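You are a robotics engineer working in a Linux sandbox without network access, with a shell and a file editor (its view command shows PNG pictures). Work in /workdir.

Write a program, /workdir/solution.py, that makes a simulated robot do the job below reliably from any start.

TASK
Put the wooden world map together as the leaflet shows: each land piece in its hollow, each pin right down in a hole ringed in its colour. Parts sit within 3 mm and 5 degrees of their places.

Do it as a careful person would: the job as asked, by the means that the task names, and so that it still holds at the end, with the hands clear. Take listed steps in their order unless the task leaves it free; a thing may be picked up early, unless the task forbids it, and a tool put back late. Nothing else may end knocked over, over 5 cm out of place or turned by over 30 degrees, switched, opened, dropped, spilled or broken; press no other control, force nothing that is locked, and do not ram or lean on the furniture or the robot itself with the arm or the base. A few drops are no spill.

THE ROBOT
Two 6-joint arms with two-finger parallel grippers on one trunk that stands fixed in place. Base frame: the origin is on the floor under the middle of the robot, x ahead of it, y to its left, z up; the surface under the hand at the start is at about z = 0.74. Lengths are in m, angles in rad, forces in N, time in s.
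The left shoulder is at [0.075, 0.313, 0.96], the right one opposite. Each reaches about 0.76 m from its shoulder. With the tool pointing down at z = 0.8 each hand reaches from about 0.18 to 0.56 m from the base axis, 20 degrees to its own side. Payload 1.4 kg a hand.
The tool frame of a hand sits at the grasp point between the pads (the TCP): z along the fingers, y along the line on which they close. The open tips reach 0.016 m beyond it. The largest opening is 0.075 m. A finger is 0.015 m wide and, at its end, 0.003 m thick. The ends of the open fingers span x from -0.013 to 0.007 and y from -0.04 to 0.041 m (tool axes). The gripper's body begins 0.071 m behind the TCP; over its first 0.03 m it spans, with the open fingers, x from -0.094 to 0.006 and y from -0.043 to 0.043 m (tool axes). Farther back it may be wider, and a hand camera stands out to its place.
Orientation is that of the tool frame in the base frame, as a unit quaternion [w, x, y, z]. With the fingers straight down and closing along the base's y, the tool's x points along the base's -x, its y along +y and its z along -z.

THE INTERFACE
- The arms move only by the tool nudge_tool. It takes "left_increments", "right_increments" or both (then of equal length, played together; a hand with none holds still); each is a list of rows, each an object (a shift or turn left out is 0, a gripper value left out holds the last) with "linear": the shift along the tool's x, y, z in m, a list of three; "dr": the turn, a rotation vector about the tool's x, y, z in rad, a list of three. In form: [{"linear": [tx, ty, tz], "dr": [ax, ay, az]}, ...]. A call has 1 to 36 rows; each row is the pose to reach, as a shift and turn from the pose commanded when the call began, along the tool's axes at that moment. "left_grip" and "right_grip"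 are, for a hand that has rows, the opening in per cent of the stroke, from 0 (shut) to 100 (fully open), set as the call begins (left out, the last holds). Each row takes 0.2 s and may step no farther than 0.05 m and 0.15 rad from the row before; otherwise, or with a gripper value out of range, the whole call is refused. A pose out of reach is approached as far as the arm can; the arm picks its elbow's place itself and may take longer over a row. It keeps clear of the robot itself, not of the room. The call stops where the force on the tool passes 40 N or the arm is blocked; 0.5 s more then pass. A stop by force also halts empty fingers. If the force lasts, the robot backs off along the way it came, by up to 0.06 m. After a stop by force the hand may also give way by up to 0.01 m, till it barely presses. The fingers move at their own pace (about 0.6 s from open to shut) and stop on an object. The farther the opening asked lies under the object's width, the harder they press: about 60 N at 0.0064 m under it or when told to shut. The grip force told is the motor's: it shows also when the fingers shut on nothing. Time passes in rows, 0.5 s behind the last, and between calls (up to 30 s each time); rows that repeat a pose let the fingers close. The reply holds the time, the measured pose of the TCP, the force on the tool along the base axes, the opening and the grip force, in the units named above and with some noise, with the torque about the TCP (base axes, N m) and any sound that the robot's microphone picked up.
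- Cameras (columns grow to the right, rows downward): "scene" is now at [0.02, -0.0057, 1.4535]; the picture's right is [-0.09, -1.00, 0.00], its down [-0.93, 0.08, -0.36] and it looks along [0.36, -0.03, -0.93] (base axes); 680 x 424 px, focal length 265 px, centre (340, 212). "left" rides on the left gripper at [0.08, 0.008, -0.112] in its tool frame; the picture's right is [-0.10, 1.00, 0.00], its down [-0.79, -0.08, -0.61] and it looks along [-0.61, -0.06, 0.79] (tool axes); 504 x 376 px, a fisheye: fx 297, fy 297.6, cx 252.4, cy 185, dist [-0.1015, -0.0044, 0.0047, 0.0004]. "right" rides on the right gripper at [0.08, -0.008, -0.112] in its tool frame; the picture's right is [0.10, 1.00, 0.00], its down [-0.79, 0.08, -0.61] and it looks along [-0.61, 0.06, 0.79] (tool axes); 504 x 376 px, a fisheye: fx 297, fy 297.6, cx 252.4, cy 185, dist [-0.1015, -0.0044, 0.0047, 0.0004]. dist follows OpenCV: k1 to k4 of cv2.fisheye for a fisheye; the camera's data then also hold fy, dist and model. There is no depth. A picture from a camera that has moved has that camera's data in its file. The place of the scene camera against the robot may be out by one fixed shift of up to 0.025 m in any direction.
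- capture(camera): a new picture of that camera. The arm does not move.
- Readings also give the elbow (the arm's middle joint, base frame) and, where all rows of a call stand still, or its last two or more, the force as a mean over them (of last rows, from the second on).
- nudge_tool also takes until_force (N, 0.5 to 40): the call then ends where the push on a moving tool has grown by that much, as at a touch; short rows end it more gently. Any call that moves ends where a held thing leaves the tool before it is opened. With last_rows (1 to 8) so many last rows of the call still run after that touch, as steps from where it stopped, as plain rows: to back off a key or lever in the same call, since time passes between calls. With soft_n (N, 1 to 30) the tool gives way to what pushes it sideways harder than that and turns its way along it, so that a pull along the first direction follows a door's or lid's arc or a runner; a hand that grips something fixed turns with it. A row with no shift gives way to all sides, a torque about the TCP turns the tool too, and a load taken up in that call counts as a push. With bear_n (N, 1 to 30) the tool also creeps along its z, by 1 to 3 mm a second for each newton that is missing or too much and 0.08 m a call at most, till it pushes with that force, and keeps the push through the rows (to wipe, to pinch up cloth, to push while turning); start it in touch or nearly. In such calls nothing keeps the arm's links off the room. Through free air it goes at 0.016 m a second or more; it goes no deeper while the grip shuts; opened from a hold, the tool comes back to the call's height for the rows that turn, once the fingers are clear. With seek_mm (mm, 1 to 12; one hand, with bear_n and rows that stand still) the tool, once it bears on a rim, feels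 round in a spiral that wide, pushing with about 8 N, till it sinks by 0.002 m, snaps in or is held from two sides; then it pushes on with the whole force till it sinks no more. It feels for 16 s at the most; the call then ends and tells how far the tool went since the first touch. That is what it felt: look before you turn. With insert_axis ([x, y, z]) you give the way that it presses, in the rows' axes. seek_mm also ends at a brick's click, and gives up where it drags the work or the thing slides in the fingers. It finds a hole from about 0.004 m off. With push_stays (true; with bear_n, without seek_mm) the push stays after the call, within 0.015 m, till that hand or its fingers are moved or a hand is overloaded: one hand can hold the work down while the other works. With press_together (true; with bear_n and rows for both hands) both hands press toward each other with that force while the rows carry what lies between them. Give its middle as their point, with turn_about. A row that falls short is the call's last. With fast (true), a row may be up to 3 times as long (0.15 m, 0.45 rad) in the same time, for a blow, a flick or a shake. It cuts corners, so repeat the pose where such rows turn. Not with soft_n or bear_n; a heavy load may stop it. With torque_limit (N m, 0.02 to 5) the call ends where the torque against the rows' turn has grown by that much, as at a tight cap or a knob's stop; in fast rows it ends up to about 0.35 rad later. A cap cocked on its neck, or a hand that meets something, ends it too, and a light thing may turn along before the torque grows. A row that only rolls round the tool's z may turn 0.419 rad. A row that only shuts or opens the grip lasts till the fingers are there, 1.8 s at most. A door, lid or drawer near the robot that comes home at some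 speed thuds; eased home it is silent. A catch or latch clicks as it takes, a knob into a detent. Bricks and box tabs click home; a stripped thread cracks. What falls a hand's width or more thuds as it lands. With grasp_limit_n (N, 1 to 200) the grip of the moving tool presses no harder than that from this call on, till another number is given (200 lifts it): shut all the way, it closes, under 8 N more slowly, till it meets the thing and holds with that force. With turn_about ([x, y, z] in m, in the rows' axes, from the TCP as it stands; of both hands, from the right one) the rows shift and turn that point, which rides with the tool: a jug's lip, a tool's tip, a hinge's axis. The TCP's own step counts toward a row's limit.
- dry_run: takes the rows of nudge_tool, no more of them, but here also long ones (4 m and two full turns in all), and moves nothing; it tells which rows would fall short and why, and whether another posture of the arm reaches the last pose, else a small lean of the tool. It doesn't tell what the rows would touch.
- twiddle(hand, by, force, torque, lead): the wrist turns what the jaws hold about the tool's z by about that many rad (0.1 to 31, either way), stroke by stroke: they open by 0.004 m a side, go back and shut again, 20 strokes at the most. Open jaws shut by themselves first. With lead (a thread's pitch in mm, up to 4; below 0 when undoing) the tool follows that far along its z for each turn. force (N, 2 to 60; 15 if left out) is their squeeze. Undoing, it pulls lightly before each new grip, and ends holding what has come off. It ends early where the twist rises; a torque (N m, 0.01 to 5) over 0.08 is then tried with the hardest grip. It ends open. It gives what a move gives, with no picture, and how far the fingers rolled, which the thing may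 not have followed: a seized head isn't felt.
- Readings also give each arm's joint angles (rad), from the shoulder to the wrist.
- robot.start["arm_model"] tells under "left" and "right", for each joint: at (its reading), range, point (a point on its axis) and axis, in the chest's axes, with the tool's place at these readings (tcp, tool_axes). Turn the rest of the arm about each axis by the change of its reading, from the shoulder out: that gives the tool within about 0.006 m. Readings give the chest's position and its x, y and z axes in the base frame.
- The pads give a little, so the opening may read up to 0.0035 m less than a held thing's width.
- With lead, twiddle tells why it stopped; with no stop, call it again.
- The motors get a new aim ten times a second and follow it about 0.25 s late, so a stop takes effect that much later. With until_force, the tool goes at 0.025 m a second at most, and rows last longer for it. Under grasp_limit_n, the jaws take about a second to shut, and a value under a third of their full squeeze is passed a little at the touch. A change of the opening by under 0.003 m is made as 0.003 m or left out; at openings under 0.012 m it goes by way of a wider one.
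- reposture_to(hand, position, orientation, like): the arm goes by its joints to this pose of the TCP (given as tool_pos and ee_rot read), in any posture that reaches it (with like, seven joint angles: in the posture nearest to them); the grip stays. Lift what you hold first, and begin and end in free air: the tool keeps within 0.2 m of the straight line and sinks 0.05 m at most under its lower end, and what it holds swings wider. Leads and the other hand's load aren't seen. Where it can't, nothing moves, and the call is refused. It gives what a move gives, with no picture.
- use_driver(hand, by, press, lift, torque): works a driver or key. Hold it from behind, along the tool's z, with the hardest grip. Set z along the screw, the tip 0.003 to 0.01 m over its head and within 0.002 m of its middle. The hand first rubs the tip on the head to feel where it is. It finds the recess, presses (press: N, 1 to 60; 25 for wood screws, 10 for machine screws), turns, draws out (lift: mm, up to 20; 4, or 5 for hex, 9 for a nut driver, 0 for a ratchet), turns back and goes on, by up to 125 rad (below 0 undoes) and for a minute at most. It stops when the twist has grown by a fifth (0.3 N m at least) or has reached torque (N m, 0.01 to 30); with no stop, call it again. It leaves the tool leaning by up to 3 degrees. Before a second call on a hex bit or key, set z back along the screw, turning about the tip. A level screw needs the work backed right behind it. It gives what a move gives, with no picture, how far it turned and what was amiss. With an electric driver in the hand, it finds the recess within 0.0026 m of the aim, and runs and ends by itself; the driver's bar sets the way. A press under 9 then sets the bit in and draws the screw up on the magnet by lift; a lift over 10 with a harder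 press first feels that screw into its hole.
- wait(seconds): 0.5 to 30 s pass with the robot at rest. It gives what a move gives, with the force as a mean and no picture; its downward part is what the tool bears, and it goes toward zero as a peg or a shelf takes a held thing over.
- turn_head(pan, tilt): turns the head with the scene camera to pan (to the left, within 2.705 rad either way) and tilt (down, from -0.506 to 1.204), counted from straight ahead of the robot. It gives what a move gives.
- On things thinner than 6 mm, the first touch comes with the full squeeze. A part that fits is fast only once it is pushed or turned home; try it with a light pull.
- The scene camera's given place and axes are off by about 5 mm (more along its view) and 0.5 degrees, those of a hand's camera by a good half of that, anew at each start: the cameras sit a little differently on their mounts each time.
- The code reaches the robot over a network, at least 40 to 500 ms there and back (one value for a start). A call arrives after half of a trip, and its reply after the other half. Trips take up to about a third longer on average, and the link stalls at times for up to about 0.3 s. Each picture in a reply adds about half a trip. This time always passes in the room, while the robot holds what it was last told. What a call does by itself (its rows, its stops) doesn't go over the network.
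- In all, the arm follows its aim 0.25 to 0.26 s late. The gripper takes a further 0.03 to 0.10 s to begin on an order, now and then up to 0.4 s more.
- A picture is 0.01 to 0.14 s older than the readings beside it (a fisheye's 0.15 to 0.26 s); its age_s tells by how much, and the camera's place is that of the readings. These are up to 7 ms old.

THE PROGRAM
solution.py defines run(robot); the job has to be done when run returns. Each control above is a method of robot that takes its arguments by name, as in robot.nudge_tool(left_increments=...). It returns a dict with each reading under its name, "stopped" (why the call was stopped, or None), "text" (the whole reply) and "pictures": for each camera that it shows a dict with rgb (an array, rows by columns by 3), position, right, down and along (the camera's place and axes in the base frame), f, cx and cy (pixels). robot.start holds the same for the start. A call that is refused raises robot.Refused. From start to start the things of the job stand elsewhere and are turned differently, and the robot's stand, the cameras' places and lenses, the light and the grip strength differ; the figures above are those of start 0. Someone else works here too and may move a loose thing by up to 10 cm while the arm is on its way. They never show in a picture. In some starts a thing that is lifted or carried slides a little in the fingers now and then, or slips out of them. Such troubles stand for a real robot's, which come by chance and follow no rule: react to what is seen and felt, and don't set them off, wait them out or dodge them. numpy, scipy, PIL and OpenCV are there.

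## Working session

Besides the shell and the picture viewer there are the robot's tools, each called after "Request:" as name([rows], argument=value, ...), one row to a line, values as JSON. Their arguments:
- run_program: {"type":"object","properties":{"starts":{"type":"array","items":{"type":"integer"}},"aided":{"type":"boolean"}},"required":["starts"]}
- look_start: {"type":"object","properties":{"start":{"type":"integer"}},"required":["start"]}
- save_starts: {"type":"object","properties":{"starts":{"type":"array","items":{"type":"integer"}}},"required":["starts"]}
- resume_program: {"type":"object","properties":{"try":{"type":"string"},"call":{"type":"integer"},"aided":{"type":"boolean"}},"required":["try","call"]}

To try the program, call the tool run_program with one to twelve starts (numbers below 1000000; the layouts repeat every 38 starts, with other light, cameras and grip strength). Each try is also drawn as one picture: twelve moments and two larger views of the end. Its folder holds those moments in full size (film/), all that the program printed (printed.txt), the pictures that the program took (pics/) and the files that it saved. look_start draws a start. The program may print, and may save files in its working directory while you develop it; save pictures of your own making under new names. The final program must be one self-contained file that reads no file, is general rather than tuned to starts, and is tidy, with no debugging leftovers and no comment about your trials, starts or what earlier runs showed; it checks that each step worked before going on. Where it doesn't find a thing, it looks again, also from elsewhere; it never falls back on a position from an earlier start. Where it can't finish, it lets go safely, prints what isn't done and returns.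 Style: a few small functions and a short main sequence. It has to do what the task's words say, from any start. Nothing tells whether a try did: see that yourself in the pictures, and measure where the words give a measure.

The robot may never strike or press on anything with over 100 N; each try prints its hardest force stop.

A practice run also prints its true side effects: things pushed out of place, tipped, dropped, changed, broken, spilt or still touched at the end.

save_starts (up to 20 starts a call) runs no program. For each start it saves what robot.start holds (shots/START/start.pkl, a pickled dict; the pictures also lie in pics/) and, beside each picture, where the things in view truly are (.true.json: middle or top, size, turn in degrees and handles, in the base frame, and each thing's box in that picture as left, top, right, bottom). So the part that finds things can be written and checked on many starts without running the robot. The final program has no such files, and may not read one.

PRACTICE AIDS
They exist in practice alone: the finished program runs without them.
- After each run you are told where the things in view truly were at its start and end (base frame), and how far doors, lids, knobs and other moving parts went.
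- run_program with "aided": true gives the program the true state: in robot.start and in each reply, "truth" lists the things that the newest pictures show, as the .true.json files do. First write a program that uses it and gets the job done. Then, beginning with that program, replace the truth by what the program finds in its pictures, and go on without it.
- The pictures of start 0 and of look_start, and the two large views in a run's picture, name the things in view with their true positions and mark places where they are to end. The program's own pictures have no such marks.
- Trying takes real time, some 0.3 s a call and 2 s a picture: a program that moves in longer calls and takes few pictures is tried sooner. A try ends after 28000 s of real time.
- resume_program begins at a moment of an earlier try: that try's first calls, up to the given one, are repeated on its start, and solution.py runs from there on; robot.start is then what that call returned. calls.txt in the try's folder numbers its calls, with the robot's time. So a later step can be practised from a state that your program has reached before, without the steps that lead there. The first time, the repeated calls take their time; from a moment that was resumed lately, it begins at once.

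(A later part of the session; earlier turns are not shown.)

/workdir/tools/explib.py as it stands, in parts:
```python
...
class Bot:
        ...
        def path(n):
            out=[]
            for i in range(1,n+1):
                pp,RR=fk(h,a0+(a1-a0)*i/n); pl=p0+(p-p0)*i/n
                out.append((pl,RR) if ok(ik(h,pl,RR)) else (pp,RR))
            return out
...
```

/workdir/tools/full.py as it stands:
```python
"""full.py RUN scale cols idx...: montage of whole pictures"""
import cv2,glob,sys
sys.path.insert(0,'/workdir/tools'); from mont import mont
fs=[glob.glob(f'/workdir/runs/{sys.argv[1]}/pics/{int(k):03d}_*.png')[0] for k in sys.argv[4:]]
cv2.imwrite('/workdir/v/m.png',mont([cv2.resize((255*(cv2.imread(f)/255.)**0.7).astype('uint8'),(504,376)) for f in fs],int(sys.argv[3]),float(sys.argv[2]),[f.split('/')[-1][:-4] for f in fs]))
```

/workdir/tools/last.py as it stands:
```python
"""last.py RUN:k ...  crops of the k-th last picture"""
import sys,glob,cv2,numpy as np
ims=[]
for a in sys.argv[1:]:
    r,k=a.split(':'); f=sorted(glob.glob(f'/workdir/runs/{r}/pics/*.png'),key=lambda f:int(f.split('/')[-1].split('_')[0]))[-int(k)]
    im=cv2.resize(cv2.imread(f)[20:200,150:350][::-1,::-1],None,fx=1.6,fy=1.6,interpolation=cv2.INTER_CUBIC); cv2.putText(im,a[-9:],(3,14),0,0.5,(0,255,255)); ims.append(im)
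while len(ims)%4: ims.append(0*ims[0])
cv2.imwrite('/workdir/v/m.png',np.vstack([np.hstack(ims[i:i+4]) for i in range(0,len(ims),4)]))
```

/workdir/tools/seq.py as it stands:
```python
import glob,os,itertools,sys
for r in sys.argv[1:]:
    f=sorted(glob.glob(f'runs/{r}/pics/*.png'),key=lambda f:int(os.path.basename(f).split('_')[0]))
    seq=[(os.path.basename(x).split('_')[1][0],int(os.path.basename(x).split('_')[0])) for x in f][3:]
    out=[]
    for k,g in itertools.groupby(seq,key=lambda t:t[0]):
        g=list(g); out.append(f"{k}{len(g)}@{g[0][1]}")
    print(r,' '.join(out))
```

Request:
run_program(starts=[816,779,781,783,785,788,789,790,791,792,793,795])

```text
start 816: the program ran to its end; ended at 1259 s after 569 calls; force stops 0; side effects: none; picture: runs/070_start816/film.png
truly, at the start (base frame, m): map board middle [0.323, -0.134, 0.749], turned 84.0 degrees; north america piece middle [0.235, 0.252, 0.756], turned -84.0 degrees; south america piece middle [0.364, 0.336, 0.747], turned -24.0 degrees; greenland piece middle [0.336, 0.155, 0.747], turned -59.0 degrees; africa piece middle [0.346, -0.429, 0.756], turned -95.0 degrees; europe piece middle [0.397, -0.536, 0.747], turned -99.0 degrees; asia piece middle [0.172, -0.521, 0.756], turned -93.0 degrees; australia piece middle [0.542, -0.438, 0.747], turned -15.0 degrees; blue map pin middle [0.48, 0.26, 0.761], turned -94.0 degrees; green map pin middle [0.478, 0.224, 0.761], turned -94.0 degrees; red map pin middle [0.475, 0.188, 0.761], turned -94.0 degrees; yellow map pin middle [0.473, 0.152, 0.761], turned -94.0 degrees; blue map pin middle [0.516, 0.258, 0.761], turned -94.0 degrees; green map pin middle [0.514, 0.222, 0.761], turned -94.0 degrees; red map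 pin middle [0.511, 0.186, 0.761], turned -94.0 degrees; yellow map pin middle [0.508, 0.15, 0.761], turned -94.0 degrees
truly, at the end (base frame, m): map board middle [0.323, -0.134, 0.749], turned 84.0 degrees; north america piece middle [0.269, -0.268, 0.77], turned 84.0 degrees; south america piece middle [0.366, -0.215, 0.761], turned 84.0 degrees; greenland piece middle [0.235, -0.185, 0.761], turned 84.0 degrees; africa piece middle [0.343, -0.123, 0.77], turned 84.0 degrees; europe piece middle [0.268, -0.106, 0.761], turned 84.0 degrees; asia piece middle [0.296, -0.011, 0.77], turned 84.0 degrees; australia piece middle [0.395, 0.01, 0.761], turned 85.0 degrees; blue map pin middle [0.277, -0.239, 0.771], turned -156.0 degrees; green map pin middle [0.353, -0.213, 0.771], turned -136.0 degrees; red map pin middle [0.272, -0.27, 0.771], turned -156.0 degrees; yellow map pin middle [0.369, -0.115, 0.771], turned -26.0 degrees; blue map pin middle [0.394, 0.01, 0.771], turned -124.0 degrees; green map pin middle [0.311, -0.009, 0.771], turned -136.0 degrees; red map pin middle [0.268, -0.091, 0.771], turned -146.0 degrees; yellow map pin middle [0.312, -0.048, 0.771], turned -136.0 degrees
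The map is complete.

start 779: the program ran to its end; ended at 2256 s after 946 calls; force stops 1, the hardest at 44 N; side effects: none; picture: runs/070_start779/film.png
truly, at the start (base frame, m): map board middle [0.316, -0.112, 0.749], turned -93.0 degrees; north america piece middle [0.265, 0.241, 0.756], turned -86.0 degrees; south america piece middle [0.42, 0.315, 0.747], turned -109.0 degrees; greenland piece middle [0.51, 0.084, 0.747], turned 15.0 degrees; africa piece middle [0.378, -0.428, 0.756], turned -97.0 degrees; europe piece middle [0.369, -0.579, 0.747], turned 131.0 degrees; asia piece middle [0.242, -0.466, 0.756], turned -97.0 degrees; australia piece middle [0.499, -0.436, 0.747], turned -24.0 degrees; blue map pin middle [0.564, 0.258, 0.761], turned -91.0 degrees; green map pin middle [0.563, 0.222, 0.761], turned -91.0 degrees; red map pin middle [0.563, 0.186, 0.761], turned -91.0 degrees; yellow map pin middle [0.563, 0.15, 0.761], turned -91.0 degrees; blue map pin middle [0.6, 0.257, 0.761], turned -91.0 degrees; green map pin middle [0.599, 0.221, 0.761], turned -91.0 degrees; red map pin middle [0.599, 0.185, 0.761], turned -91.0 degrees; yellow map pin middle [0.599, 0.149, 0.761], turned -91.0 degrees
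truly, at the end (base frame, m): map board middle [0.316, -0.112, 0.749], turned -93.0 degrees; north america piece middle [0.364, 0.023, 0.77], turned -93.0 degrees; south america piece middle [0.271, -0.035, 0.761], turned -93.0 degrees; greenland piece middle [0.403, -0.058, 0.761], turned -93.0 degrees; africa piece middle [0.297, -0.123, 0.77], turned -93.0 degrees; europe piece middle [0.374, -0.137, 0.761], turned -93.0 degrees; asia piece middle [0.351, -0.234, 0.77], turned -93.0 degrees; australia piece middle [0.252, -0.26, 0.761], turned -93.0 degrees; blue map pin middle [0.891, 0.374, 0.746], turned 28.0 degrees; green map pin middle [0.284, -0.035, 0.771], turned -46.0 degrees; red map pin middle [0.361, 0.025, 0.771], turned -13.0 degrees; yellow map pin middle [0.271, -0.133, 0.771], turned -129.0 degrees; blue map pin middle [0.253, -0.26, 0.771], turned -153.0 degrees; green map pin middle [0.336, -0.236, 0.771], turned -144.0 degrees; red map pin middle [0.374, -0.152, 0.771], turned -133.0 degrees; yellow map pin middle [0.332, -0.197, 0.771], turned -133.0 degrees
Not done: the blue pin of North America, the yellow pin of Africa

start 781: the program ran to its end; ended at 1170 s after 529 calls; force stops 0; side effects: none; picture: runs/070_start781/film.png
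truly, at the start (base frame, m): map board middle [0.351, -0.159, 0.749], turned -95.0 degrees; north america piece middle [0.34, 0.162, 0.756], turned -87.0 degrees; south america piece middle [0.331, 0.309, 0.747], turned -140.0 degrees; greenland piece middle [0.449, 0.17, 0.747], turned -83.0 degrees; africa piece middle [0.442, -0.489, 0.756], turned -65.0 degrees; europe piece middle [0.474, -0.635, 0.747], turned 44.0 degrees; asia piece middle [0.284, -0.512, 0.756], turned -88.0 degrees; australia piece middle [0.554, -0.402, 0.747], turned -56.0 degrees; blue map pin middle [0.531, 0.27, 0.761], turned -98.0 degrees; green map pin middle [0.526, 0.234, 0.761], turned -98.0 degrees; red map pin middle [0.521, 0.199, 0.761], turned -98.0 degrees; yellow map pin middle [0.516, 0.163, 0.761], turned -98.0 degrees; blue map pin middle [0.567, 0.265, 0.761], turned -98.0 degrees; green map pin middle [0.562, 0.229, 0.761], turned -98.0 degrees; red map pin middle [0.556, 0.193, 0.761], turned -98.0 degrees; map leaflet middle [0.732, -0.09, 0.873], turned -83.0 degrees
truly, at the end (base frame, m): map board middle [0.351, -0.159, 0.749], turned -95.0 degrees; north america piece middle [0.404, -0.025, 0.77], turned -95.0 degrees; south america piece middle [0.309, -0.08, 0.761], turned -96.0 degrees; greenland piece middle [0.44, -0.107, 0.761], turned -95.0 degrees; africa piece middle [0.332, -0.17, 0.77], turned -95.0 degrees; europe piece middle [0.407, -0.187, 0.761], turned -96.0 degrees; asia piece middle [0.381, -0.282, 0.77], turned -95.0 degrees; australia piece middle [0.281, -0.303, 0.761], turned -95.0 degrees; blue map pin middle [0.282, -0.304, 0.771], turned -155.0 degrees; green map pin middle [0.366, -0.284, 0.771], turned -155.0 degrees;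 red map pin middle [0.407, -0.201, 0.771], turned -135.0 degrees; yellow map pin middle [0.364, -0.245, 0.771], turned -135.0 degrees; blue map pin middle [0.396, -0.054, 0.771], turned 65.0 degrees; green map pin middle [0.321, -0.081, 0.771], turned -96.0 degrees; red map pin middle [0.401, -0.023, 0.771], turned -106.0 degrees; yellow map pin middle [0.306, -0.179, 0.771], turned -145.0 degrees
The map is complete.

start 783: the program ran to its end; ended at 1483 s after 612 calls; force stops 0; side effects: none; picture: runs/070_start783/film.png
truly, at the start (base frame, m): map board middle [0.446, -0.063, 0.749], turned -95.0 degrees; north america piece middle [0.312, 0.272, 0.756], turned -99.0 degrees; south america piece middle [0.45, 0.394, 0.747], turned -174.0 degrees; greenland piece middle [0.44, 0.266, 0.747], turned -68.0 degrees; africa piece middle [0.473, -0.413, 0.756], turned -92.0 degrees; europe piece middle [0.491, -0.514, 0.747], turned 9.0 degrees; asia piece middle [0.287, -0.43, 0.756], turned -87.0 degrees; australia piece middle [0.752, -0.268, 0.747], turned 150.0 degrees; blue map pin middle [0.544, 0.322, 0.761], turned -94.0 degrees; green map pin middle [0.541, 0.286, 0.761], turned -94.0 degrees; red map pin middle [0.539, 0.251, 0.761], turned -94.0 degrees; yellow map pin middle [0.537, 0.215, 0.761], turned -94.0 degrees; blue map pin middle [0.58, 0.32, 0.761], turned -94.0 degrees; green map pin middle [0.577, 0.284, 0.761], turned -94.0 degrees; red map pin middle [0.575, 0.248, 0.761], turned -94.0 degrees; yellow map pin middle [0.573, 0.212, 0.761], turned -94.0 degrees
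truly, at the end (base frame, m): map board middle [0.446, -0.063, 0.749], turned -95.0 degrees; north america piece middle [0.498, 0.071, 0.77], turned -95.0 degrees; south america piece middle [0.403, 0.016, 0.761], turned -95.0 degrees; greenland piece middle [0.535, -0.011, 0.761], turned -95.0 degrees; africa piece middle [0.427, -0.075, 0.77], turned -94.0 degrees; europe piece middle [0.503, -0.091, 0.761], turned -95.0 degrees; asia piece middle [0.477, -0.186, 0.77], turned -95.0 degrees; australia piece middle [0.378, -0.208, 0.761], turned -95.0 degrees; blue map pin middle [0.379, -0.209, 0.771], turned -155.0 degrees; green map pin middle [0.462, -0.188, 0.771], turned -144.0 degrees; red map pin middle [0.503, -0.106, 0.771], turned -135.0 degrees; yellow map pin middle [0.459, -0.149, 0.771], turned -125.0 degrees; blue map pin middle [0.491, 0.042, 0.771], turned -115.0 degrees; green map pin middle [0.415, 0.015, 0.771], turned -125.0 degrees; red map pin middle [0.495, 0.073, 0.771], turned -94.0 degrees; yellow map pin middle [0.401, -0.084, 0.771], turned -140.0 degrees
The map is complete.

start 785: the program ran to its end; ended at 1367 s after 571 calls; force stops 0; side effects: none; picture: runs/070_start785/film.png
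truly, at the start (base frame, m): map board middle [0.342, -0.15, 0.749], turned -91.0 degrees; north america piece middle [0.315, 0.185, 0.756], turned -100.0 degrees; south america piece middle [0.39, 0.341, 0.747], turned -103.0 degrees; greenland piece middle [0.565, 0.063, 0.747], turned 125.0 degrees; africa piece middle [0.446, -0.465, 0.756], turned -100.0 degrees; europe piece middle [0.451, -0.655, 0.747], turned -50.0 degrees; asia piece middle [0.28, -0.506, 0.756], turned -101.0 degrees; australia piece middle [0.586, -0.457, 0.747], turned -119.0 degrees; blue map pin middle [0.551, 0.285, 0.761], turned -83.0 degrees; green map pin middle [0.555, 0.25, 0.761], turned -83.0 degrees; red map pin middle [0.559, 0.214, 0.761], turned -83.0 degrees; yellow map pin middle [0.563, 0.178, 0.761], turned -83.0 degrees; blue map pin middle [0.587, 0.29, 0.761], turned -83.0 degrees; green map pin middle [0.591, 0.254, 0.761], turned -83.0 degrees; red map pin middle [0.595, 0.218, 0.761], turned -83.0 degrees; yellow map pin middle [0.599, 0.182, 0.761], turned -83.0 degrees
truly, at the end (base frame, m): map board middle [0.342, -0.15, 0.749], turned -91.0 degrees; north america piece middle [0.383, -0.011, 0.77], turned -91.0 degrees; south america piece middle [0.293, -0.074, 0.761], turned -91.0 degrees; greenland piece middle [0.426, -0.09, 0.761], turned -90.0 degrees; africa piece middle [0.323, -0.162, 0.77], turned -91.0 degrees; europe piece middle [0.399, -0.173, 0.761], turned -91.0 degrees; asia piece middle [0.381, -0.269, 0.77], turned -91.0 degrees; australia piece middle [0.284, -0.3, 0.761], turned -91.0 degrees; blue map pin middle [0.378, -0.041, 0.771], turned -143.0 degrees; green map pin middle [0.305, -0.074, 0.771], turned 139.0 degrees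; red map pin middle [0.38, -0.01, 0.771], turned 158.0 degrees; yellow map pin middle [0.297, -0.172, 0.771], turned -131.0 degrees; blue map pin middle [0.285, -0.3, 0.771], turned -150.0 degrees; green map pin middle [0.366, -0.272, 0.771], turned -140.0 degrees; red map pin middle [0.4, -0.188, 0.771], turned -134.0 degrees; yellow map pin middle [0.361, -0.233, 0.771], turned -132.0 degrees
The map is complete.

start 788: the program ran to its end; ended at 2000 s after 716 calls; force stops 0; side effects: none; picture: runs/070_start788/film.png
truly, at the start (base frame, m): map board middle [0.34, -0.14, 0.749], turned -86.0 degrees; north america piece middle [0.212, 0.192, 0.756], turned -80.0 degrees; south america piece middle [0.334, 0.279, 0.747], turned -122.0 degrees; greenland piece middle [0.357, 0.143, 0.747], turned 112.0 degrees; africa piece middle [0.435, -0.444, 0.756], turned -78.0 degrees; europe piece middle [0.505, -0.608, 0.747], turned 106.0 degrees; asia piece middle [0.27, -0.53, 0.756], turned -86.0 degrees; australia piece middle [0.604, -0.413, 0.747], turned 166.0 degrees; blue map pin middle [0.454, 0.272, 0.761], turned -92.0 degrees; green map pin middle [0.453, 0.236, 0.761], turned -92.0 degrees; red map pin middle [0.451, 0.2, 0.761], turned -92.0 degrees; yellow map pin middle [0.45, 0.164, 0.761], turned -92.0 degrees; blue map pin middle [0.49, 0.271, 0.761], turned -92.0 degrees; green map pin middle [0.489, 0.235, 0.761], turned -92.0 degrees; red map pin middle [0.487, 0.199, 0.761], turned -92.0 degrees; yellow map pin middle [0.486, 0.163, 0.761], turned -92.0 degrees
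truly, at the end (base frame, m): map board middle [0.34, -0.14, 0.749], turned -86.0 degrees; north america piece middle [0.371, 0.001, 0.77], turned -87.0 degrees; south america piece middle [0.286, -0.068, 0.761], turned -86.0 degrees; greenland piece middle [0.419, -0.075, 0.761], turned -86.0 degrees; africa piece middle [0.322, -0.153, 0.77], turned -87.0 degrees; europe piece middle [0.4, -0.159, 0.761], turned -87.0 degrees; asia piece middle [0.388, -0.256, 0.77], turned -87.0 degrees; australia piece middle [0.293, -0.293, 0.761], turned -86.0 degrees; blue map pin middle [0.368, -0.029, 0.771], turned 148.0 degrees; green map pin middle [0.299, -0.067, 0.771], turned -146.0 degrees; red map pin middle [0.368, 0.003, 0.771], turned -100.0 degrees; yellow map pin middle [0.298, -0.166, 0.771], turned 110.0 degrees; blue map pin middle [0.294, -0.294, 0.771], turned -157.0 degrees; green map pin middle [0.374, -0.26, 0.771], turned -146.0 degrees; red map pin middle [0.403, -0.173, 0.771], turned -136.0 degrees; yellow map pin middle [0.365, -0.222, 0.771], turned -136.0 degrees
The map is complete.

start 789: the program ran to its end; ended at 1154 s after 569 calls; force stops 0; side effects: none; picture: runs/070_start789/film.png
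truly, at the start (base frame, m): map board middle [0.367, -0.003, 0.749], turned -92.0 degrees; north america piece middle [0.277, 0.368, 0.756], turned -84.0 degrees; south america piece middle [0.406, 0.497, 0.747], turned -83.0 degrees; greenland piece middle [0.406, 0.306, 0.747], turned 68.0 degrees; africa piece middle [0.429, -0.297, 0.756], turned -81.0 degrees; europe piece middle [0.558, -0.405, 0.747], turned -17.0 degrees; asia piece middle [0.286, -0.383, 0.756], turned -102.0 degrees; australia piece middle [0.575, -0.252, 0.747], turned -110.0 degrees; blue map pin middle [0.501, 0.373, 0.761], turned -89.0 degrees; green map pin middle [0.501, 0.337, 0.761], turned -89.0 degrees; red map pin middle [0.502, 0.301, 0.761], turned -89.0 degrees; yellow map pin middle [0.502, 0.265, 0.761], turned -89.0 degrees; blue map pin middle [0.537, 0.373, 0.761], turned -89.0 degrees; green map pin middle [0.537, 0.337, 0.761], turned -89.0 degrees; red map pin middle [0.538, 0.301, 0.761], turned -89.0 degrees; yellow map pin middle [0.538, 0.265, 0.761], turned -89.0 degrees
truly, at the end (base frame, m): map board middle [0.367, -0.003, 0.749], turned -92.0 degrees; north america piece middle [0.411, 0.134, 0.77], turned -92.0 degrees; south america piece middle [0.318, 0.074, 0.761], turned -92.0 degrees; greenland piece middle [0.452, 0.055, 0.761], turned -93.0 degrees; africa piece middle [0.348, -0.015, 0.77], turned -92.0 degrees; europe piece middle [0.424, -0.027, 0.761], turned -92.0 degrees; asia piece middle [0.404, -0.123, 0.77], turned -91.0 degrees; australia piece middle [0.307, -0.151, 0.761], turned -92.0 degrees; blue map pin middle [0.307, -0.151, 0.771], turned 88.0 degrees; green map pin middle [0.389, -0.126, 0.771], turned -142.0 degrees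; red map pin middle [0.425, -0.041, 0.771], turned -31.0 degrees; yellow map pin middle [0.384, -0.087, 0.771], turned 129.0 degrees; blue map pin middle [0.405, 0.105, 0.771], turned -71.0 degrees; green map pin middle [0.331, 0.074, 0.771], turned -81.0 degrees; red map pin middle [0.407, 0.136, 0.771], turned -62.0 degrees; yellow map pin middle [0.322, -0.025, 0.771], turned -72.0 degrees
The map is complete.

start 790: the program ran to its end; ended at 1273 s after 552 calls; force stops 0; side effects: none; picture: runs/070_start790/film.png
truly, at the start (base frame, m): map board middle [0.299, -0.073, 0.749], turned -92.0 degrees; north america piece middle [0.229, 0.306, 0.756], turned -89.0 degrees; south america piece middle [0.354, 0.326, 0.747], turned 55.0 degrees; greenland piece middle [0.32, 0.216, 0.747], turned 57.0 degrees; africa piece middle [0.378, -0.415, 0.756], turned -91.0 degrees; europe piece middle [0.441, -0.615, 0.747], turned 138.0 degrees; asia piece middle [0.216, -0.473, 0.756], turned -103.0 degrees; australia piece middle [0.532, -0.452, 0.747], turned 67.0 degrees; blue map pin middle [0.562, 0.254, 0.761], turned -84.0 degrees; green map pin middle [0.566, 0.218, 0.761], turned -84.0 degrees; red map pin middle [0.57, 0.182, 0.761], turned -84.0 degrees; blue map pin middle [0.598, 0.258, 0.761], turned -84.0 degrees; green map pin middle [0.602, 0.222, 0.761], turned -84.0 degrees; map leaflet middle [0.623, -0.133, 0.873], turned -79.0 degrees
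truly, at the end (base frame, m): map board middle [0.299, -0.073, 0.749], turned -92.0 degrees; north america piece middle [0.344, 0.064, 0.77], turned -93.0 degrees; south america piece middle [0.252, 0.005, 0.761], turned -93.0 degrees; greenland piece middle [0.384, -0.016, 0.761], turned -93.0 degrees; africa piece middle [0.28, -0.084, 0.77], turned -92.0 degrees; europe piece middle [0.356, -0.098, 0.761], turned -92.0 degrees; asia piece middle [0.335, -0.194, 0.77], turned -93.0 degrees; australia piece middle [0.236, -0.22, 0.761], turned -92.0 degrees; blue map pin middle [0.338, 0.034, 0.771], turned 33.0 degrees; green map pin middle [0.265, 0.004, 0.771], turned -131.0 degrees; red map pin middle [0.341, 0.066, 0.771], turned -103.0 degrees; yellow map pin middle [0.255, -0.094, 0.771], turned -152.0 degrees; blue map pin middle [0.237, -0.221, 0.771], turned -153.0 degrees; green map pin middle [0.32, -0.197, 0.771], turned -144.0 degrees; yellow map pin middle [0.316, -0.158, 0.771], turned -132.0 degrees
The map is complete.

start 791: the program ran to its end; ended at 1733 s after 853 calls; force stops 0; side effects: none; picture: runs/070_start791/film.png
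truly, at the start (base frame, m): map board middle [0.4, -0.031, 0.749], turned -86.0 degrees; north america piece middle [0.263, 0.346, 0.756], turned -70.0 degrees; south america piece middle [0.241, 0.47, 0.747], turned -75.0 degrees; greenland piece middle [0.39, 0.301, 0.747], turned -112.0 degrees; africa piece middle [0.474, -0.325, 0.756], turned -70.0 degrees; europe piece middle [0.568, -0.431, 0.747], turned -163.0 degrees; asia piece middle [0.328, -0.387, 0.756], turned -85.0 degrees; australia piece middle [0.702, -0.263, 0.747], turned -68.0 degrees; blue map pin middle [0.513, 0.384, 0.761], turned -89.0 degrees; green map pin middle [0.513, 0.348, 0.761], turned -89.0 degrees; red map pin middle [0.514, 0.312, 0.761], turned -89.0 degrees; yellow map pin middle [0.514, 0.277, 0.761], turned -89.0 degrees; blue map pin middle [0.549, 0.385, 0.761], turned -89.0 degrees; green map pin middle [0.549, 0.349, 0.761], turned -89.0 degrees; red map pin middle [0.55, 0.313, 0.761], turned -89.0 degrees; yellow map pin middle [0.55, 0.277, 0.761], turned -89.0 degrees
truly, at the end (base frame, m): map board middle [0.401, -0.031, 0.749], turned -86.0 degrees; north america piece middle [0.431, 0.11, 0.77], turned -86.0 degrees; south america piece middle [0.345, 0.041, 0.761], turned -86.0 degrees; greenland piece middle [0.479, 0.035, 0.761], turned -87.0 degrees; africa piece middle [0.384, -0.046, 0.77], turned -86.0 degrees; europe piece middle [0.46, -0.049, 0.761], turned -85.0 degrees; asia piece middle [0.45, -0.147, 0.77], turned -86.0 degrees; australia piece middle [0.356, -0.185, 0.761], turned -86.0 degrees; blue map pin middle [0.428, 0.08, 0.771], turned -105.0 degrees; green map pin middle [0.358, 0.042, 0.771], turned -154.0 degrees; red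 map pin middle [0.427, 0.111, 0.771], turned -104.0 degrees; yellow map pin middle [0.359, -0.058, 0.771], turned -156.0 degrees; blue map pin middle [0.357, -0.185, 0.771], turned 128.0 degrees; green map pin middle [0.436, -0.152, 0.771], turned -146.0 degrees; yellow map pin middle [0.427, -0.113, 0.771], turned -171.0 degrees
The map is complete.

start 792: the program ran to its end; ended at 1202 s after 548 calls; force stops 0; side effects: none; picture: runs/070_start792/film.png
truly, at the start (base frame, m): map board middle [0.363, -0.188, 0.749], turned -94.0 degrees; north america piece middle [0.291, 0.158, 0.756], turned 88.0 degrees; south america piece middle [0.414, 0.307, 0.747], turned -86.0 degrees; greenland piece middle [0.426, 0.096, 0.747], turned -97.0 degrees; africa piece middle [0.465, -0.538, 0.756], turned -76.0 degrees; europe piece middle [0.362, -0.656, 0.747], turned 81.0 degrees; asia piece middle [0.246, -0.523, 0.756], turned -92.0 degrees; australia piece middle [0.531, -0.413, 0.747], turned -17.0 degrees; blue map pin middle [0.515, 0.202, 0.761], turned -92.0 degrees; green map pin middle [0.513, 0.166, 0.761], turned -92.0 degrees; red map pin middle [0.512, 0.13, 0.761], turned -92.0 degrees; yellow map pin middle [0.511, 0.094, 0.761], turned -92.0 degrees; blue map pin middle [0.551, 0.2, 0.761], turned -92.0 degrees; green map pin middle [0.549, 0.164, 0.761], turned -92.0 degrees; red map pin middle [0.548, 0.128, 0.761], turned -92.0 degrees; yellow map pin middle [0.546, 0.092, 0.761], turned -92.0 degrees
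truly, at the end (base frame, m): map board middle [0.363, -0.188, 0.749], turned -94.0 degrees; north america piece middle [0.412, -0.052, 0.77], turned -94.0 degrees; south america piece middle [0.318, -0.109, 0.761], turned -94.0 degrees; greenland piece middle [0.451, -0.133, 0.761], turned -93.0 degrees; africa piece middle [0.344, -0.199, 0.77], turned -93.0 degrees; europe piece middle [0.42, -0.215, 0.761], turned -94.0 degrees; asia piece middle [0.396, -0.31, 0.77], turned -94.0 degrees; australia piece middle [0.297, -0.335, 0.761], turned -94.0 degrees; blue map pin middle [0.405, -0.082, 0.771], turned -124.0 degrees; green map pin middle [0.331, -0.11, 0.771], turned 64.0 degrees; red map pin middle [0.409, -0.05, 0.771], turned 56.0 degrees; yellow map pin middle [0.318, -0.208, 0.771], turned -134.0 degrees; blue map pin middle [0.298, -0.335, 0.771], turned -153.0 degrees; green map pin middle [0.381, -0.313, 0.771], turned -95.0 degrees; red map pin middle [0.42, -0.229, 0.771], turned -124.0 degrees; yellow map pin middle [0.378, -0.273, 0.771], turned -123.0 degrees
The map is complete.

start 793: the program ran to its end; ended at 1217 s after 559 calls; force stops 0; side effects: none; picture: runs/070_start793/film.png
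truly, at the start (base frame, m): map board middle [0.441, 0.025, 0.749], turned -88.0 degrees; north america piece middle [0.289, 0.376, 0.756], turned -88.0 degrees; south america piece middle [0.406, 0.426, 0.747], turned -79.0 degrees; greenland piece middle [0.43, 0.342, 0.747], turned 92.0 degrees; africa piece middle [0.49, -0.289, 0.756], turned -89.0 degrees; europe piece middle [0.548, -0.465, 0.747], turned 9.0 degrees; asia piece middle [0.355, -0.335, 0.756], turned -80.0 degrees; australia piece middle [0.702, -0.262, 0.747], turned -116.0 degrees; blue map pin middle [0.495, 0.432, 0.761], turned -83.0 degrees; green map pin middle [0.499, 0.396, 0.761], turned -83.0 degrees; red map pin middle [0.504, 0.36, 0.761], turned -83.0 degrees; yellow map pin middle [0.508, 0.324, 0.761], turned -83.0 degrees; blue map pin middle [0.531, 0.436, 0.761], turned -83.0 degrees; green map pin middle [0.535, 0.4, 0.761], turned -83.0 degrees; red map pin middle [0.539, 0.364, 0.761], turned -83.0 degrees; yellow map pin middle [0.543, 0.329, 0.761], turned -83.0 degrees
truly, at the end (base frame, m): map board middle [0.441, 0.025, 0.749], turned -88.0 degrees; north america piece middle [0.475, 0.164, 0.77], turned -88.0 degrees; south america piece middle [0.388, 0.097, 0.761], turned -88.0 degrees; greenland piece middle [0.522, 0.088, 0.761], turned -89.0 degrees; africa piece middle [0.422, 0.011, 0.77], turned -88.0 degrees; europe piece middle [0.5, 0.004, 0.761], turned -88.0 degrees; asia piece middle [0.487, -0.094, 0.77], turned -88.0 degrees; australia piece middle [0.391, -0.127, 0.761], turned -88.0 degrees; blue map pin middle [0.392, -0.128, 0.771], turned -149.0 degrees; green map pin middle [0.4, 0.097, 0.771], turned -98.0 degrees; red map pin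 middle [0.472, 0.166, 0.771], turned -107.0 degrees; yellow map pin middle [0.398, -0.001, 0.771], turned -158.0 degrees; blue map pin middle [0.472, 0.134, 0.771], turned -58.0 degrees; green map pin middle [0.472, -0.098, 0.771], turned -139.0 degrees; red map pin middle [0.502, -0.01, 0.771], turned -128.0 degrees; yellow map pin middle [0.465, -0.059, 0.771], turned -128.0 degrees
The map is complete.

start 795: the program ran to its end; ended at 1423 s after 600 calls; force stops 0; side effects: none; picture: runs/070_start795/film.png
truly, at the start (base frame, m): map board middle [0.296, -0.148, 0.749], turned -95.0 degrees; north america piece middle [0.209, 0.239, 0.756], turned -81.0 degrees; south america piece middle [0.348, 0.318, 0.747], turned 136.0 degrees; greenland piece middle [0.316, 0.158, 0.747], turned -73.0 degrees; africa piece middle [0.352, -0.496, 0.756], turned -98.0 degrees; europe piece middle [0.494, -0.526, 0.747], turned 125.0 degrees; asia piece middle [0.159, -0.497, 0.756], turned -88.0 degrees; australia piece middle [0.46, -0.376, 0.747], turned 97.0 degrees; blue map pin middle [0.449, 0.258, 0.761], turned -97.0 degrees; green map pin middle [0.444, 0.223, 0.761], turned -97.0 degrees; red map pin middle [0.44, 0.187, 0.761], turned -97.0 degrees; yellow map pin middle [0.435, 0.151, 0.761], turned -97.0 degrees; blue map pin middle [0.484, 0.254, 0.761], turned -97.0 degrees; green map pin middle [0.48, 0.218, 0.761], turned -97.0 degrees; red map pin middle [0.475, 0.183, 0.761], turned -97.0 degrees; yellow map pin middle [0.471, 0.147, 0.761], turned -97.0 degrees
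truly, at the end (base frame, m): map board middle [0.296, -0.148, 0.749], turned -95.0 degrees; north america piece middle [0.349, -0.014, 0.77], turned -95.0 degrees; south america piece middle [0.252, -0.068, 0.761], turned -96.0 degrees; greenland piece middle [0.385, -0.096, 0.761], turned -95.0 degrees; africa piece middle [0.276, -0.159, 0.77], turned -96.0 degrees; europe piece middle [0.352, -0.176, 0.761], turned -96.0 degrees; asia piece middle [0.325, -0.27, 0.77], turned -95.0 degrees; australia piece middle [0.226, -0.293, 0.761], turned -95.0 degrees; blue map pin middle [0.227, -0.294, 0.771], turned 174.0 degrees; green map pin middle [0.31, -0.272, 0.771], turned -155.0 degrees; red map pin middle [0.352, -0.19, 0.771], turned -136.0 degrees; yellow map pin middle [0.308, -0.232, 0.771], turned -145.0 degrees; blue map pin middle [0.341, -0.043, 0.771], turned -145.0 degrees; green map pin middle [0.265, -0.069, 0.771], turned -156.0 degrees; red map pin middle [0.345, -0.012, 0.771], turned -125.0 degrees; yellow map pin middle [0.25, -0.167, 0.771], turned -155.0 degrees
The map is complete.
```

Request:
save_starts(starts=[779,791,788])

```text
shots/779: start.pkl, pics/000_scene.true.json, pics/000_right.true.json, pics/000_left.true.json
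shots/791: start.pkl, pics/000_scene.true.json, pics/000_right.true.json, pics/000_left.true.json
shots/788: start.pkl, pics/000_scene.true.json, pics/000_right.true.json, pics/000_left.true.json
```

```bash
cd /workdir; python tools/last.py 070_start790:3 070_start791:3; cp v/m.png v/m1.png; python tools/seq.py 070_start779 070_start791 070_start788; (for s in 779 791; do echo $s; done | OMP_NUM_THREADS=1 xargs -P2 -I{} sh -c 'timeout 200 python tools/t_again.py 070_start{} 9999 > v/rep/{}.txt 2>&1'); for s in 779 791; do echo "== $s"; grep "SETBACK\|END at\|complete\|Not done" v/rep/$s.txt | cut -c1-160 | head -12; done
```

```text
070_start779 s1@5 l8@9 r8@34 s1@57 l8@60 r1@89 l7@93 r1@121 l9@126 r7@154 l1@179 r25@183 l7@261 r1@289 l9@300 r2@332 l7@346 r2@371 l7@384 r2@411 l7@425 r2@450 l7@463 r2@488 l4@501 r3@519 s1@526 l8@528 s1@545 l8@547 s1@564 l8@566 r1@583 l14@587 s1@637 l17@639 s1@686 l16@688 r2@744 l1@750 r4@754 s1@764 l4@766 s1@778 l15@780 r2@827 l1@833 r4@837 s1@846 l12@848 s1@882 l9@884 r2@912 l1@919 r4@923 s1@932 l17@934 r2@987 l1@993 r4@997
070_start791 s1@5 l8@9 r8@33 s1@55 l7@58 r2@86 l27@102 r47@182 l3@322 r1@336 l1@339 r1@344 l1@348 r1@353 l1@357 r1@362 l1@365 r1@371 l1@374 r1@379 l1@383 r1@388 l8@391 r2@419 l7@430 r2@456 l8@467 r1@500 l7@504 r2@530 l32@543 r4@657 s1@666 l21@668 r12@770 l3@799 r31@807 l3@896 r4@903
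070_start788 s1@6 l8@10 r8@35 s1@59 l11@62 r1@101 l7@105 r1@131 l8@136 r35@160 l7@267 r2@293 l8@306 r2@334 l7@346 r2@372 l8@383 r2@413 l7@426 r2@452 l7@463 r2@489 l3@502 r1@515 l3@518 s1@527 l8@529 s1@546 l8@548 s1@565 l17@567 r1@603 l1@606 r1@610 l1@614 r1@618 l1@621 r9@624 l7@644 r1@668 l1@680 r2@685 l1@691 r4@695 s1@705 l14@707 r4@746 l1@765 r4@769
== 779
END at 463 left
== 791
END at 63 left
```

View /workdir/v/m1.png

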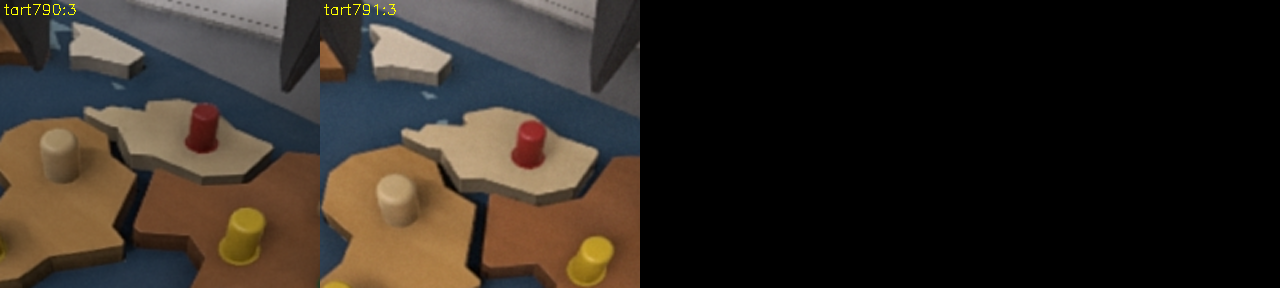

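```bash
cd /workdir && idx(){ ls runs/$1/pics/*.png | sed 's#.*/##; s#_.*##' | awk -v a=$2 -v b=$3 '$1+0>=a && $1+0<=b' | sort -n | uniq | tr '\n' ' '; }; python tools/full.py 070_start779 0.6 4 $(idx 070_start779 501 526) && cp v/m.png v/m1.png; python tools/full.py 070_start788 0.6 4 $(idx 070_start788 502 527) && cp v/m.png v/m2.png; tail -12 v/rep/779.txt | cut -c1-200; sed -n 448,472p runs/070_start779/calls.txt | tr '\n' ';'
```

```text
   [450 p501 t0] at [-0.  0. -0. -0. -0. -0.] 
   [452 p503 t0]   refresh pin holder 1.00 [ 0.37  0.03  0.04 -4.74  4.17  2.01] 
   [452 p503 t0]   refresh blue pin 1.00 [-0.25  0.04  0.11  0.32 -0.3  -0.09] 
   [452 p503 t0] at [-0.  0. -0. -0. -0. -0.] 
   [452 p503 t0] width 12.0 10.4
   [456 p507 t0]   refresh pin holder 0.98 [-0.06  0.59 -0.02 -3.58 -3.67  0.56] 
   [463 p515 t0]   refresh blue pin 0.62 [ 0.32 -0.49 -0.97 -0.47  0.47  0.  ] 
   [463 p515 t0]   refresh blue pin UNSEEN
   [463 p515 t0]   refresh board 0.74 [ 0.47 -1.27 -0.81  2.93 -4.47  5.87] 
   [463 p515 t0]   refresh North America 1.00 [ 0.07 -0.15  0.03 -0.25  0.22  1.06] 
   [463 p515 t0] HOVER blue pin sag [ 29.75 -50.04 -14.87]
END at 463 left
448 1037.8 s nudge_tool;449 1041.1 s nudge_tool;450 1041.3 s capture;451 1042.8 s nudge_tool;452 1043.0 s capture;453 1044.4 s nudge_tool;454 1045.4 s nudge_tool;455 1047.1 s nudge_tool;456 1047.3 s capture;457 1050.7 s nudge_tool;458 1055.6 s nudge_tool;459 1058.3 s nudge_tool;460 1059.2 s reposture_to;461 1060.2 s nudge_tool;462 1063.1 s nudge_tool;463 1063.3 s capture;464 1070.6 s nudge_tool;465 1077.5 s nudge_tool;466 1078.9 s nudge_tool;467 1079.1 s capture;468 1083.2 s nudge_tool;469 1083.3 s capture;470 1089.1 s nudge_tool;471 1089.3 s capture;472 1097.5 s nudge_tool;
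```

View /workdir/v/m1.png

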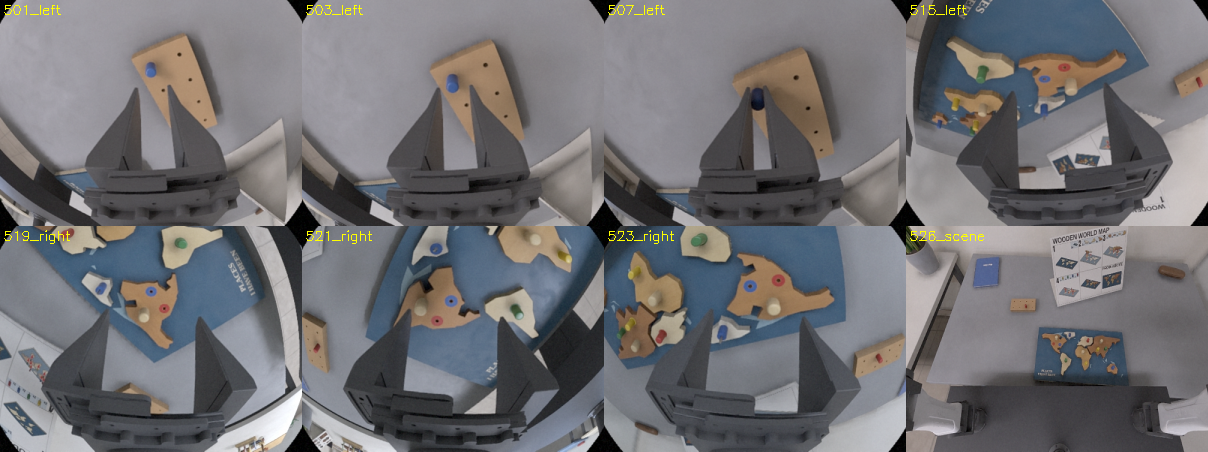

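View /workdir/v/m2.png

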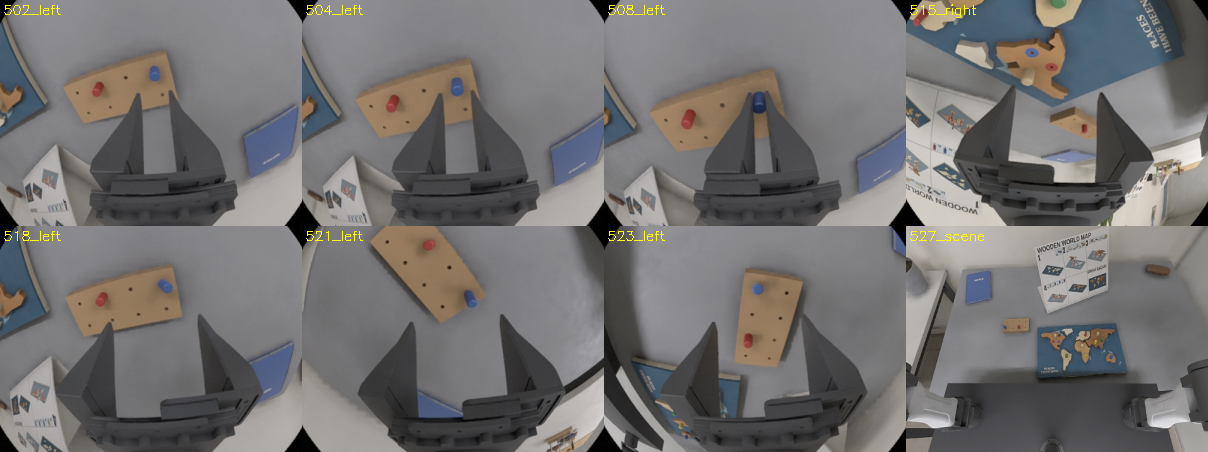

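```bash
cd /workdir && idx(){ ls runs/$1/pics/*.png | sed 's#.*/##; s#_.*##' | awk -v a=$2 -v b=$3 '$1+0>=a && $1+0<=b' | sort -n | uniq | tr '\n' ' '; }; python tools/full.py 070_start779 0.36 8 $(idx 070_start779 528 640) && cp v/m.png v/m1.png; python - <<'EOF'
import glob,os
caps=[l.split() for l in open('runs/070_start779/calls.txt')]
fs=sorted(glob.glob('runs/070_start779/pics/*.png'),key=lambda f:int(os.path.basename(f).split('_')[0]))[3:]
c=[int(l[0]) for l in caps if 'capture' in l]
print([(k,os.path.basename(f)[:5]) for k,f in zip(c,fs) if 515<k<590])
EOF
```

```text
[(516, '568_l'), (518, '570_l'), (520, '572_l'), (522, '574_l'), (524, '576_l'), (526, '578_l'), (528, '580_l'), (531, '583_r'), (534, '587_l'), (536, '589_l'), (541, '594_l'), (549, '602_l'), (551, '604_l'), (553, '606_l'), (557, '610_l'), (562, '615_l'), (564, '617_l'), (566, '619_l'), (574, '628_l'), (576, '630_l'), (578, '632_l'), (580, '634_l'), (583, '637_s'), (585, '639_l'), (587, '641_l'), (589, '643_l')]
```

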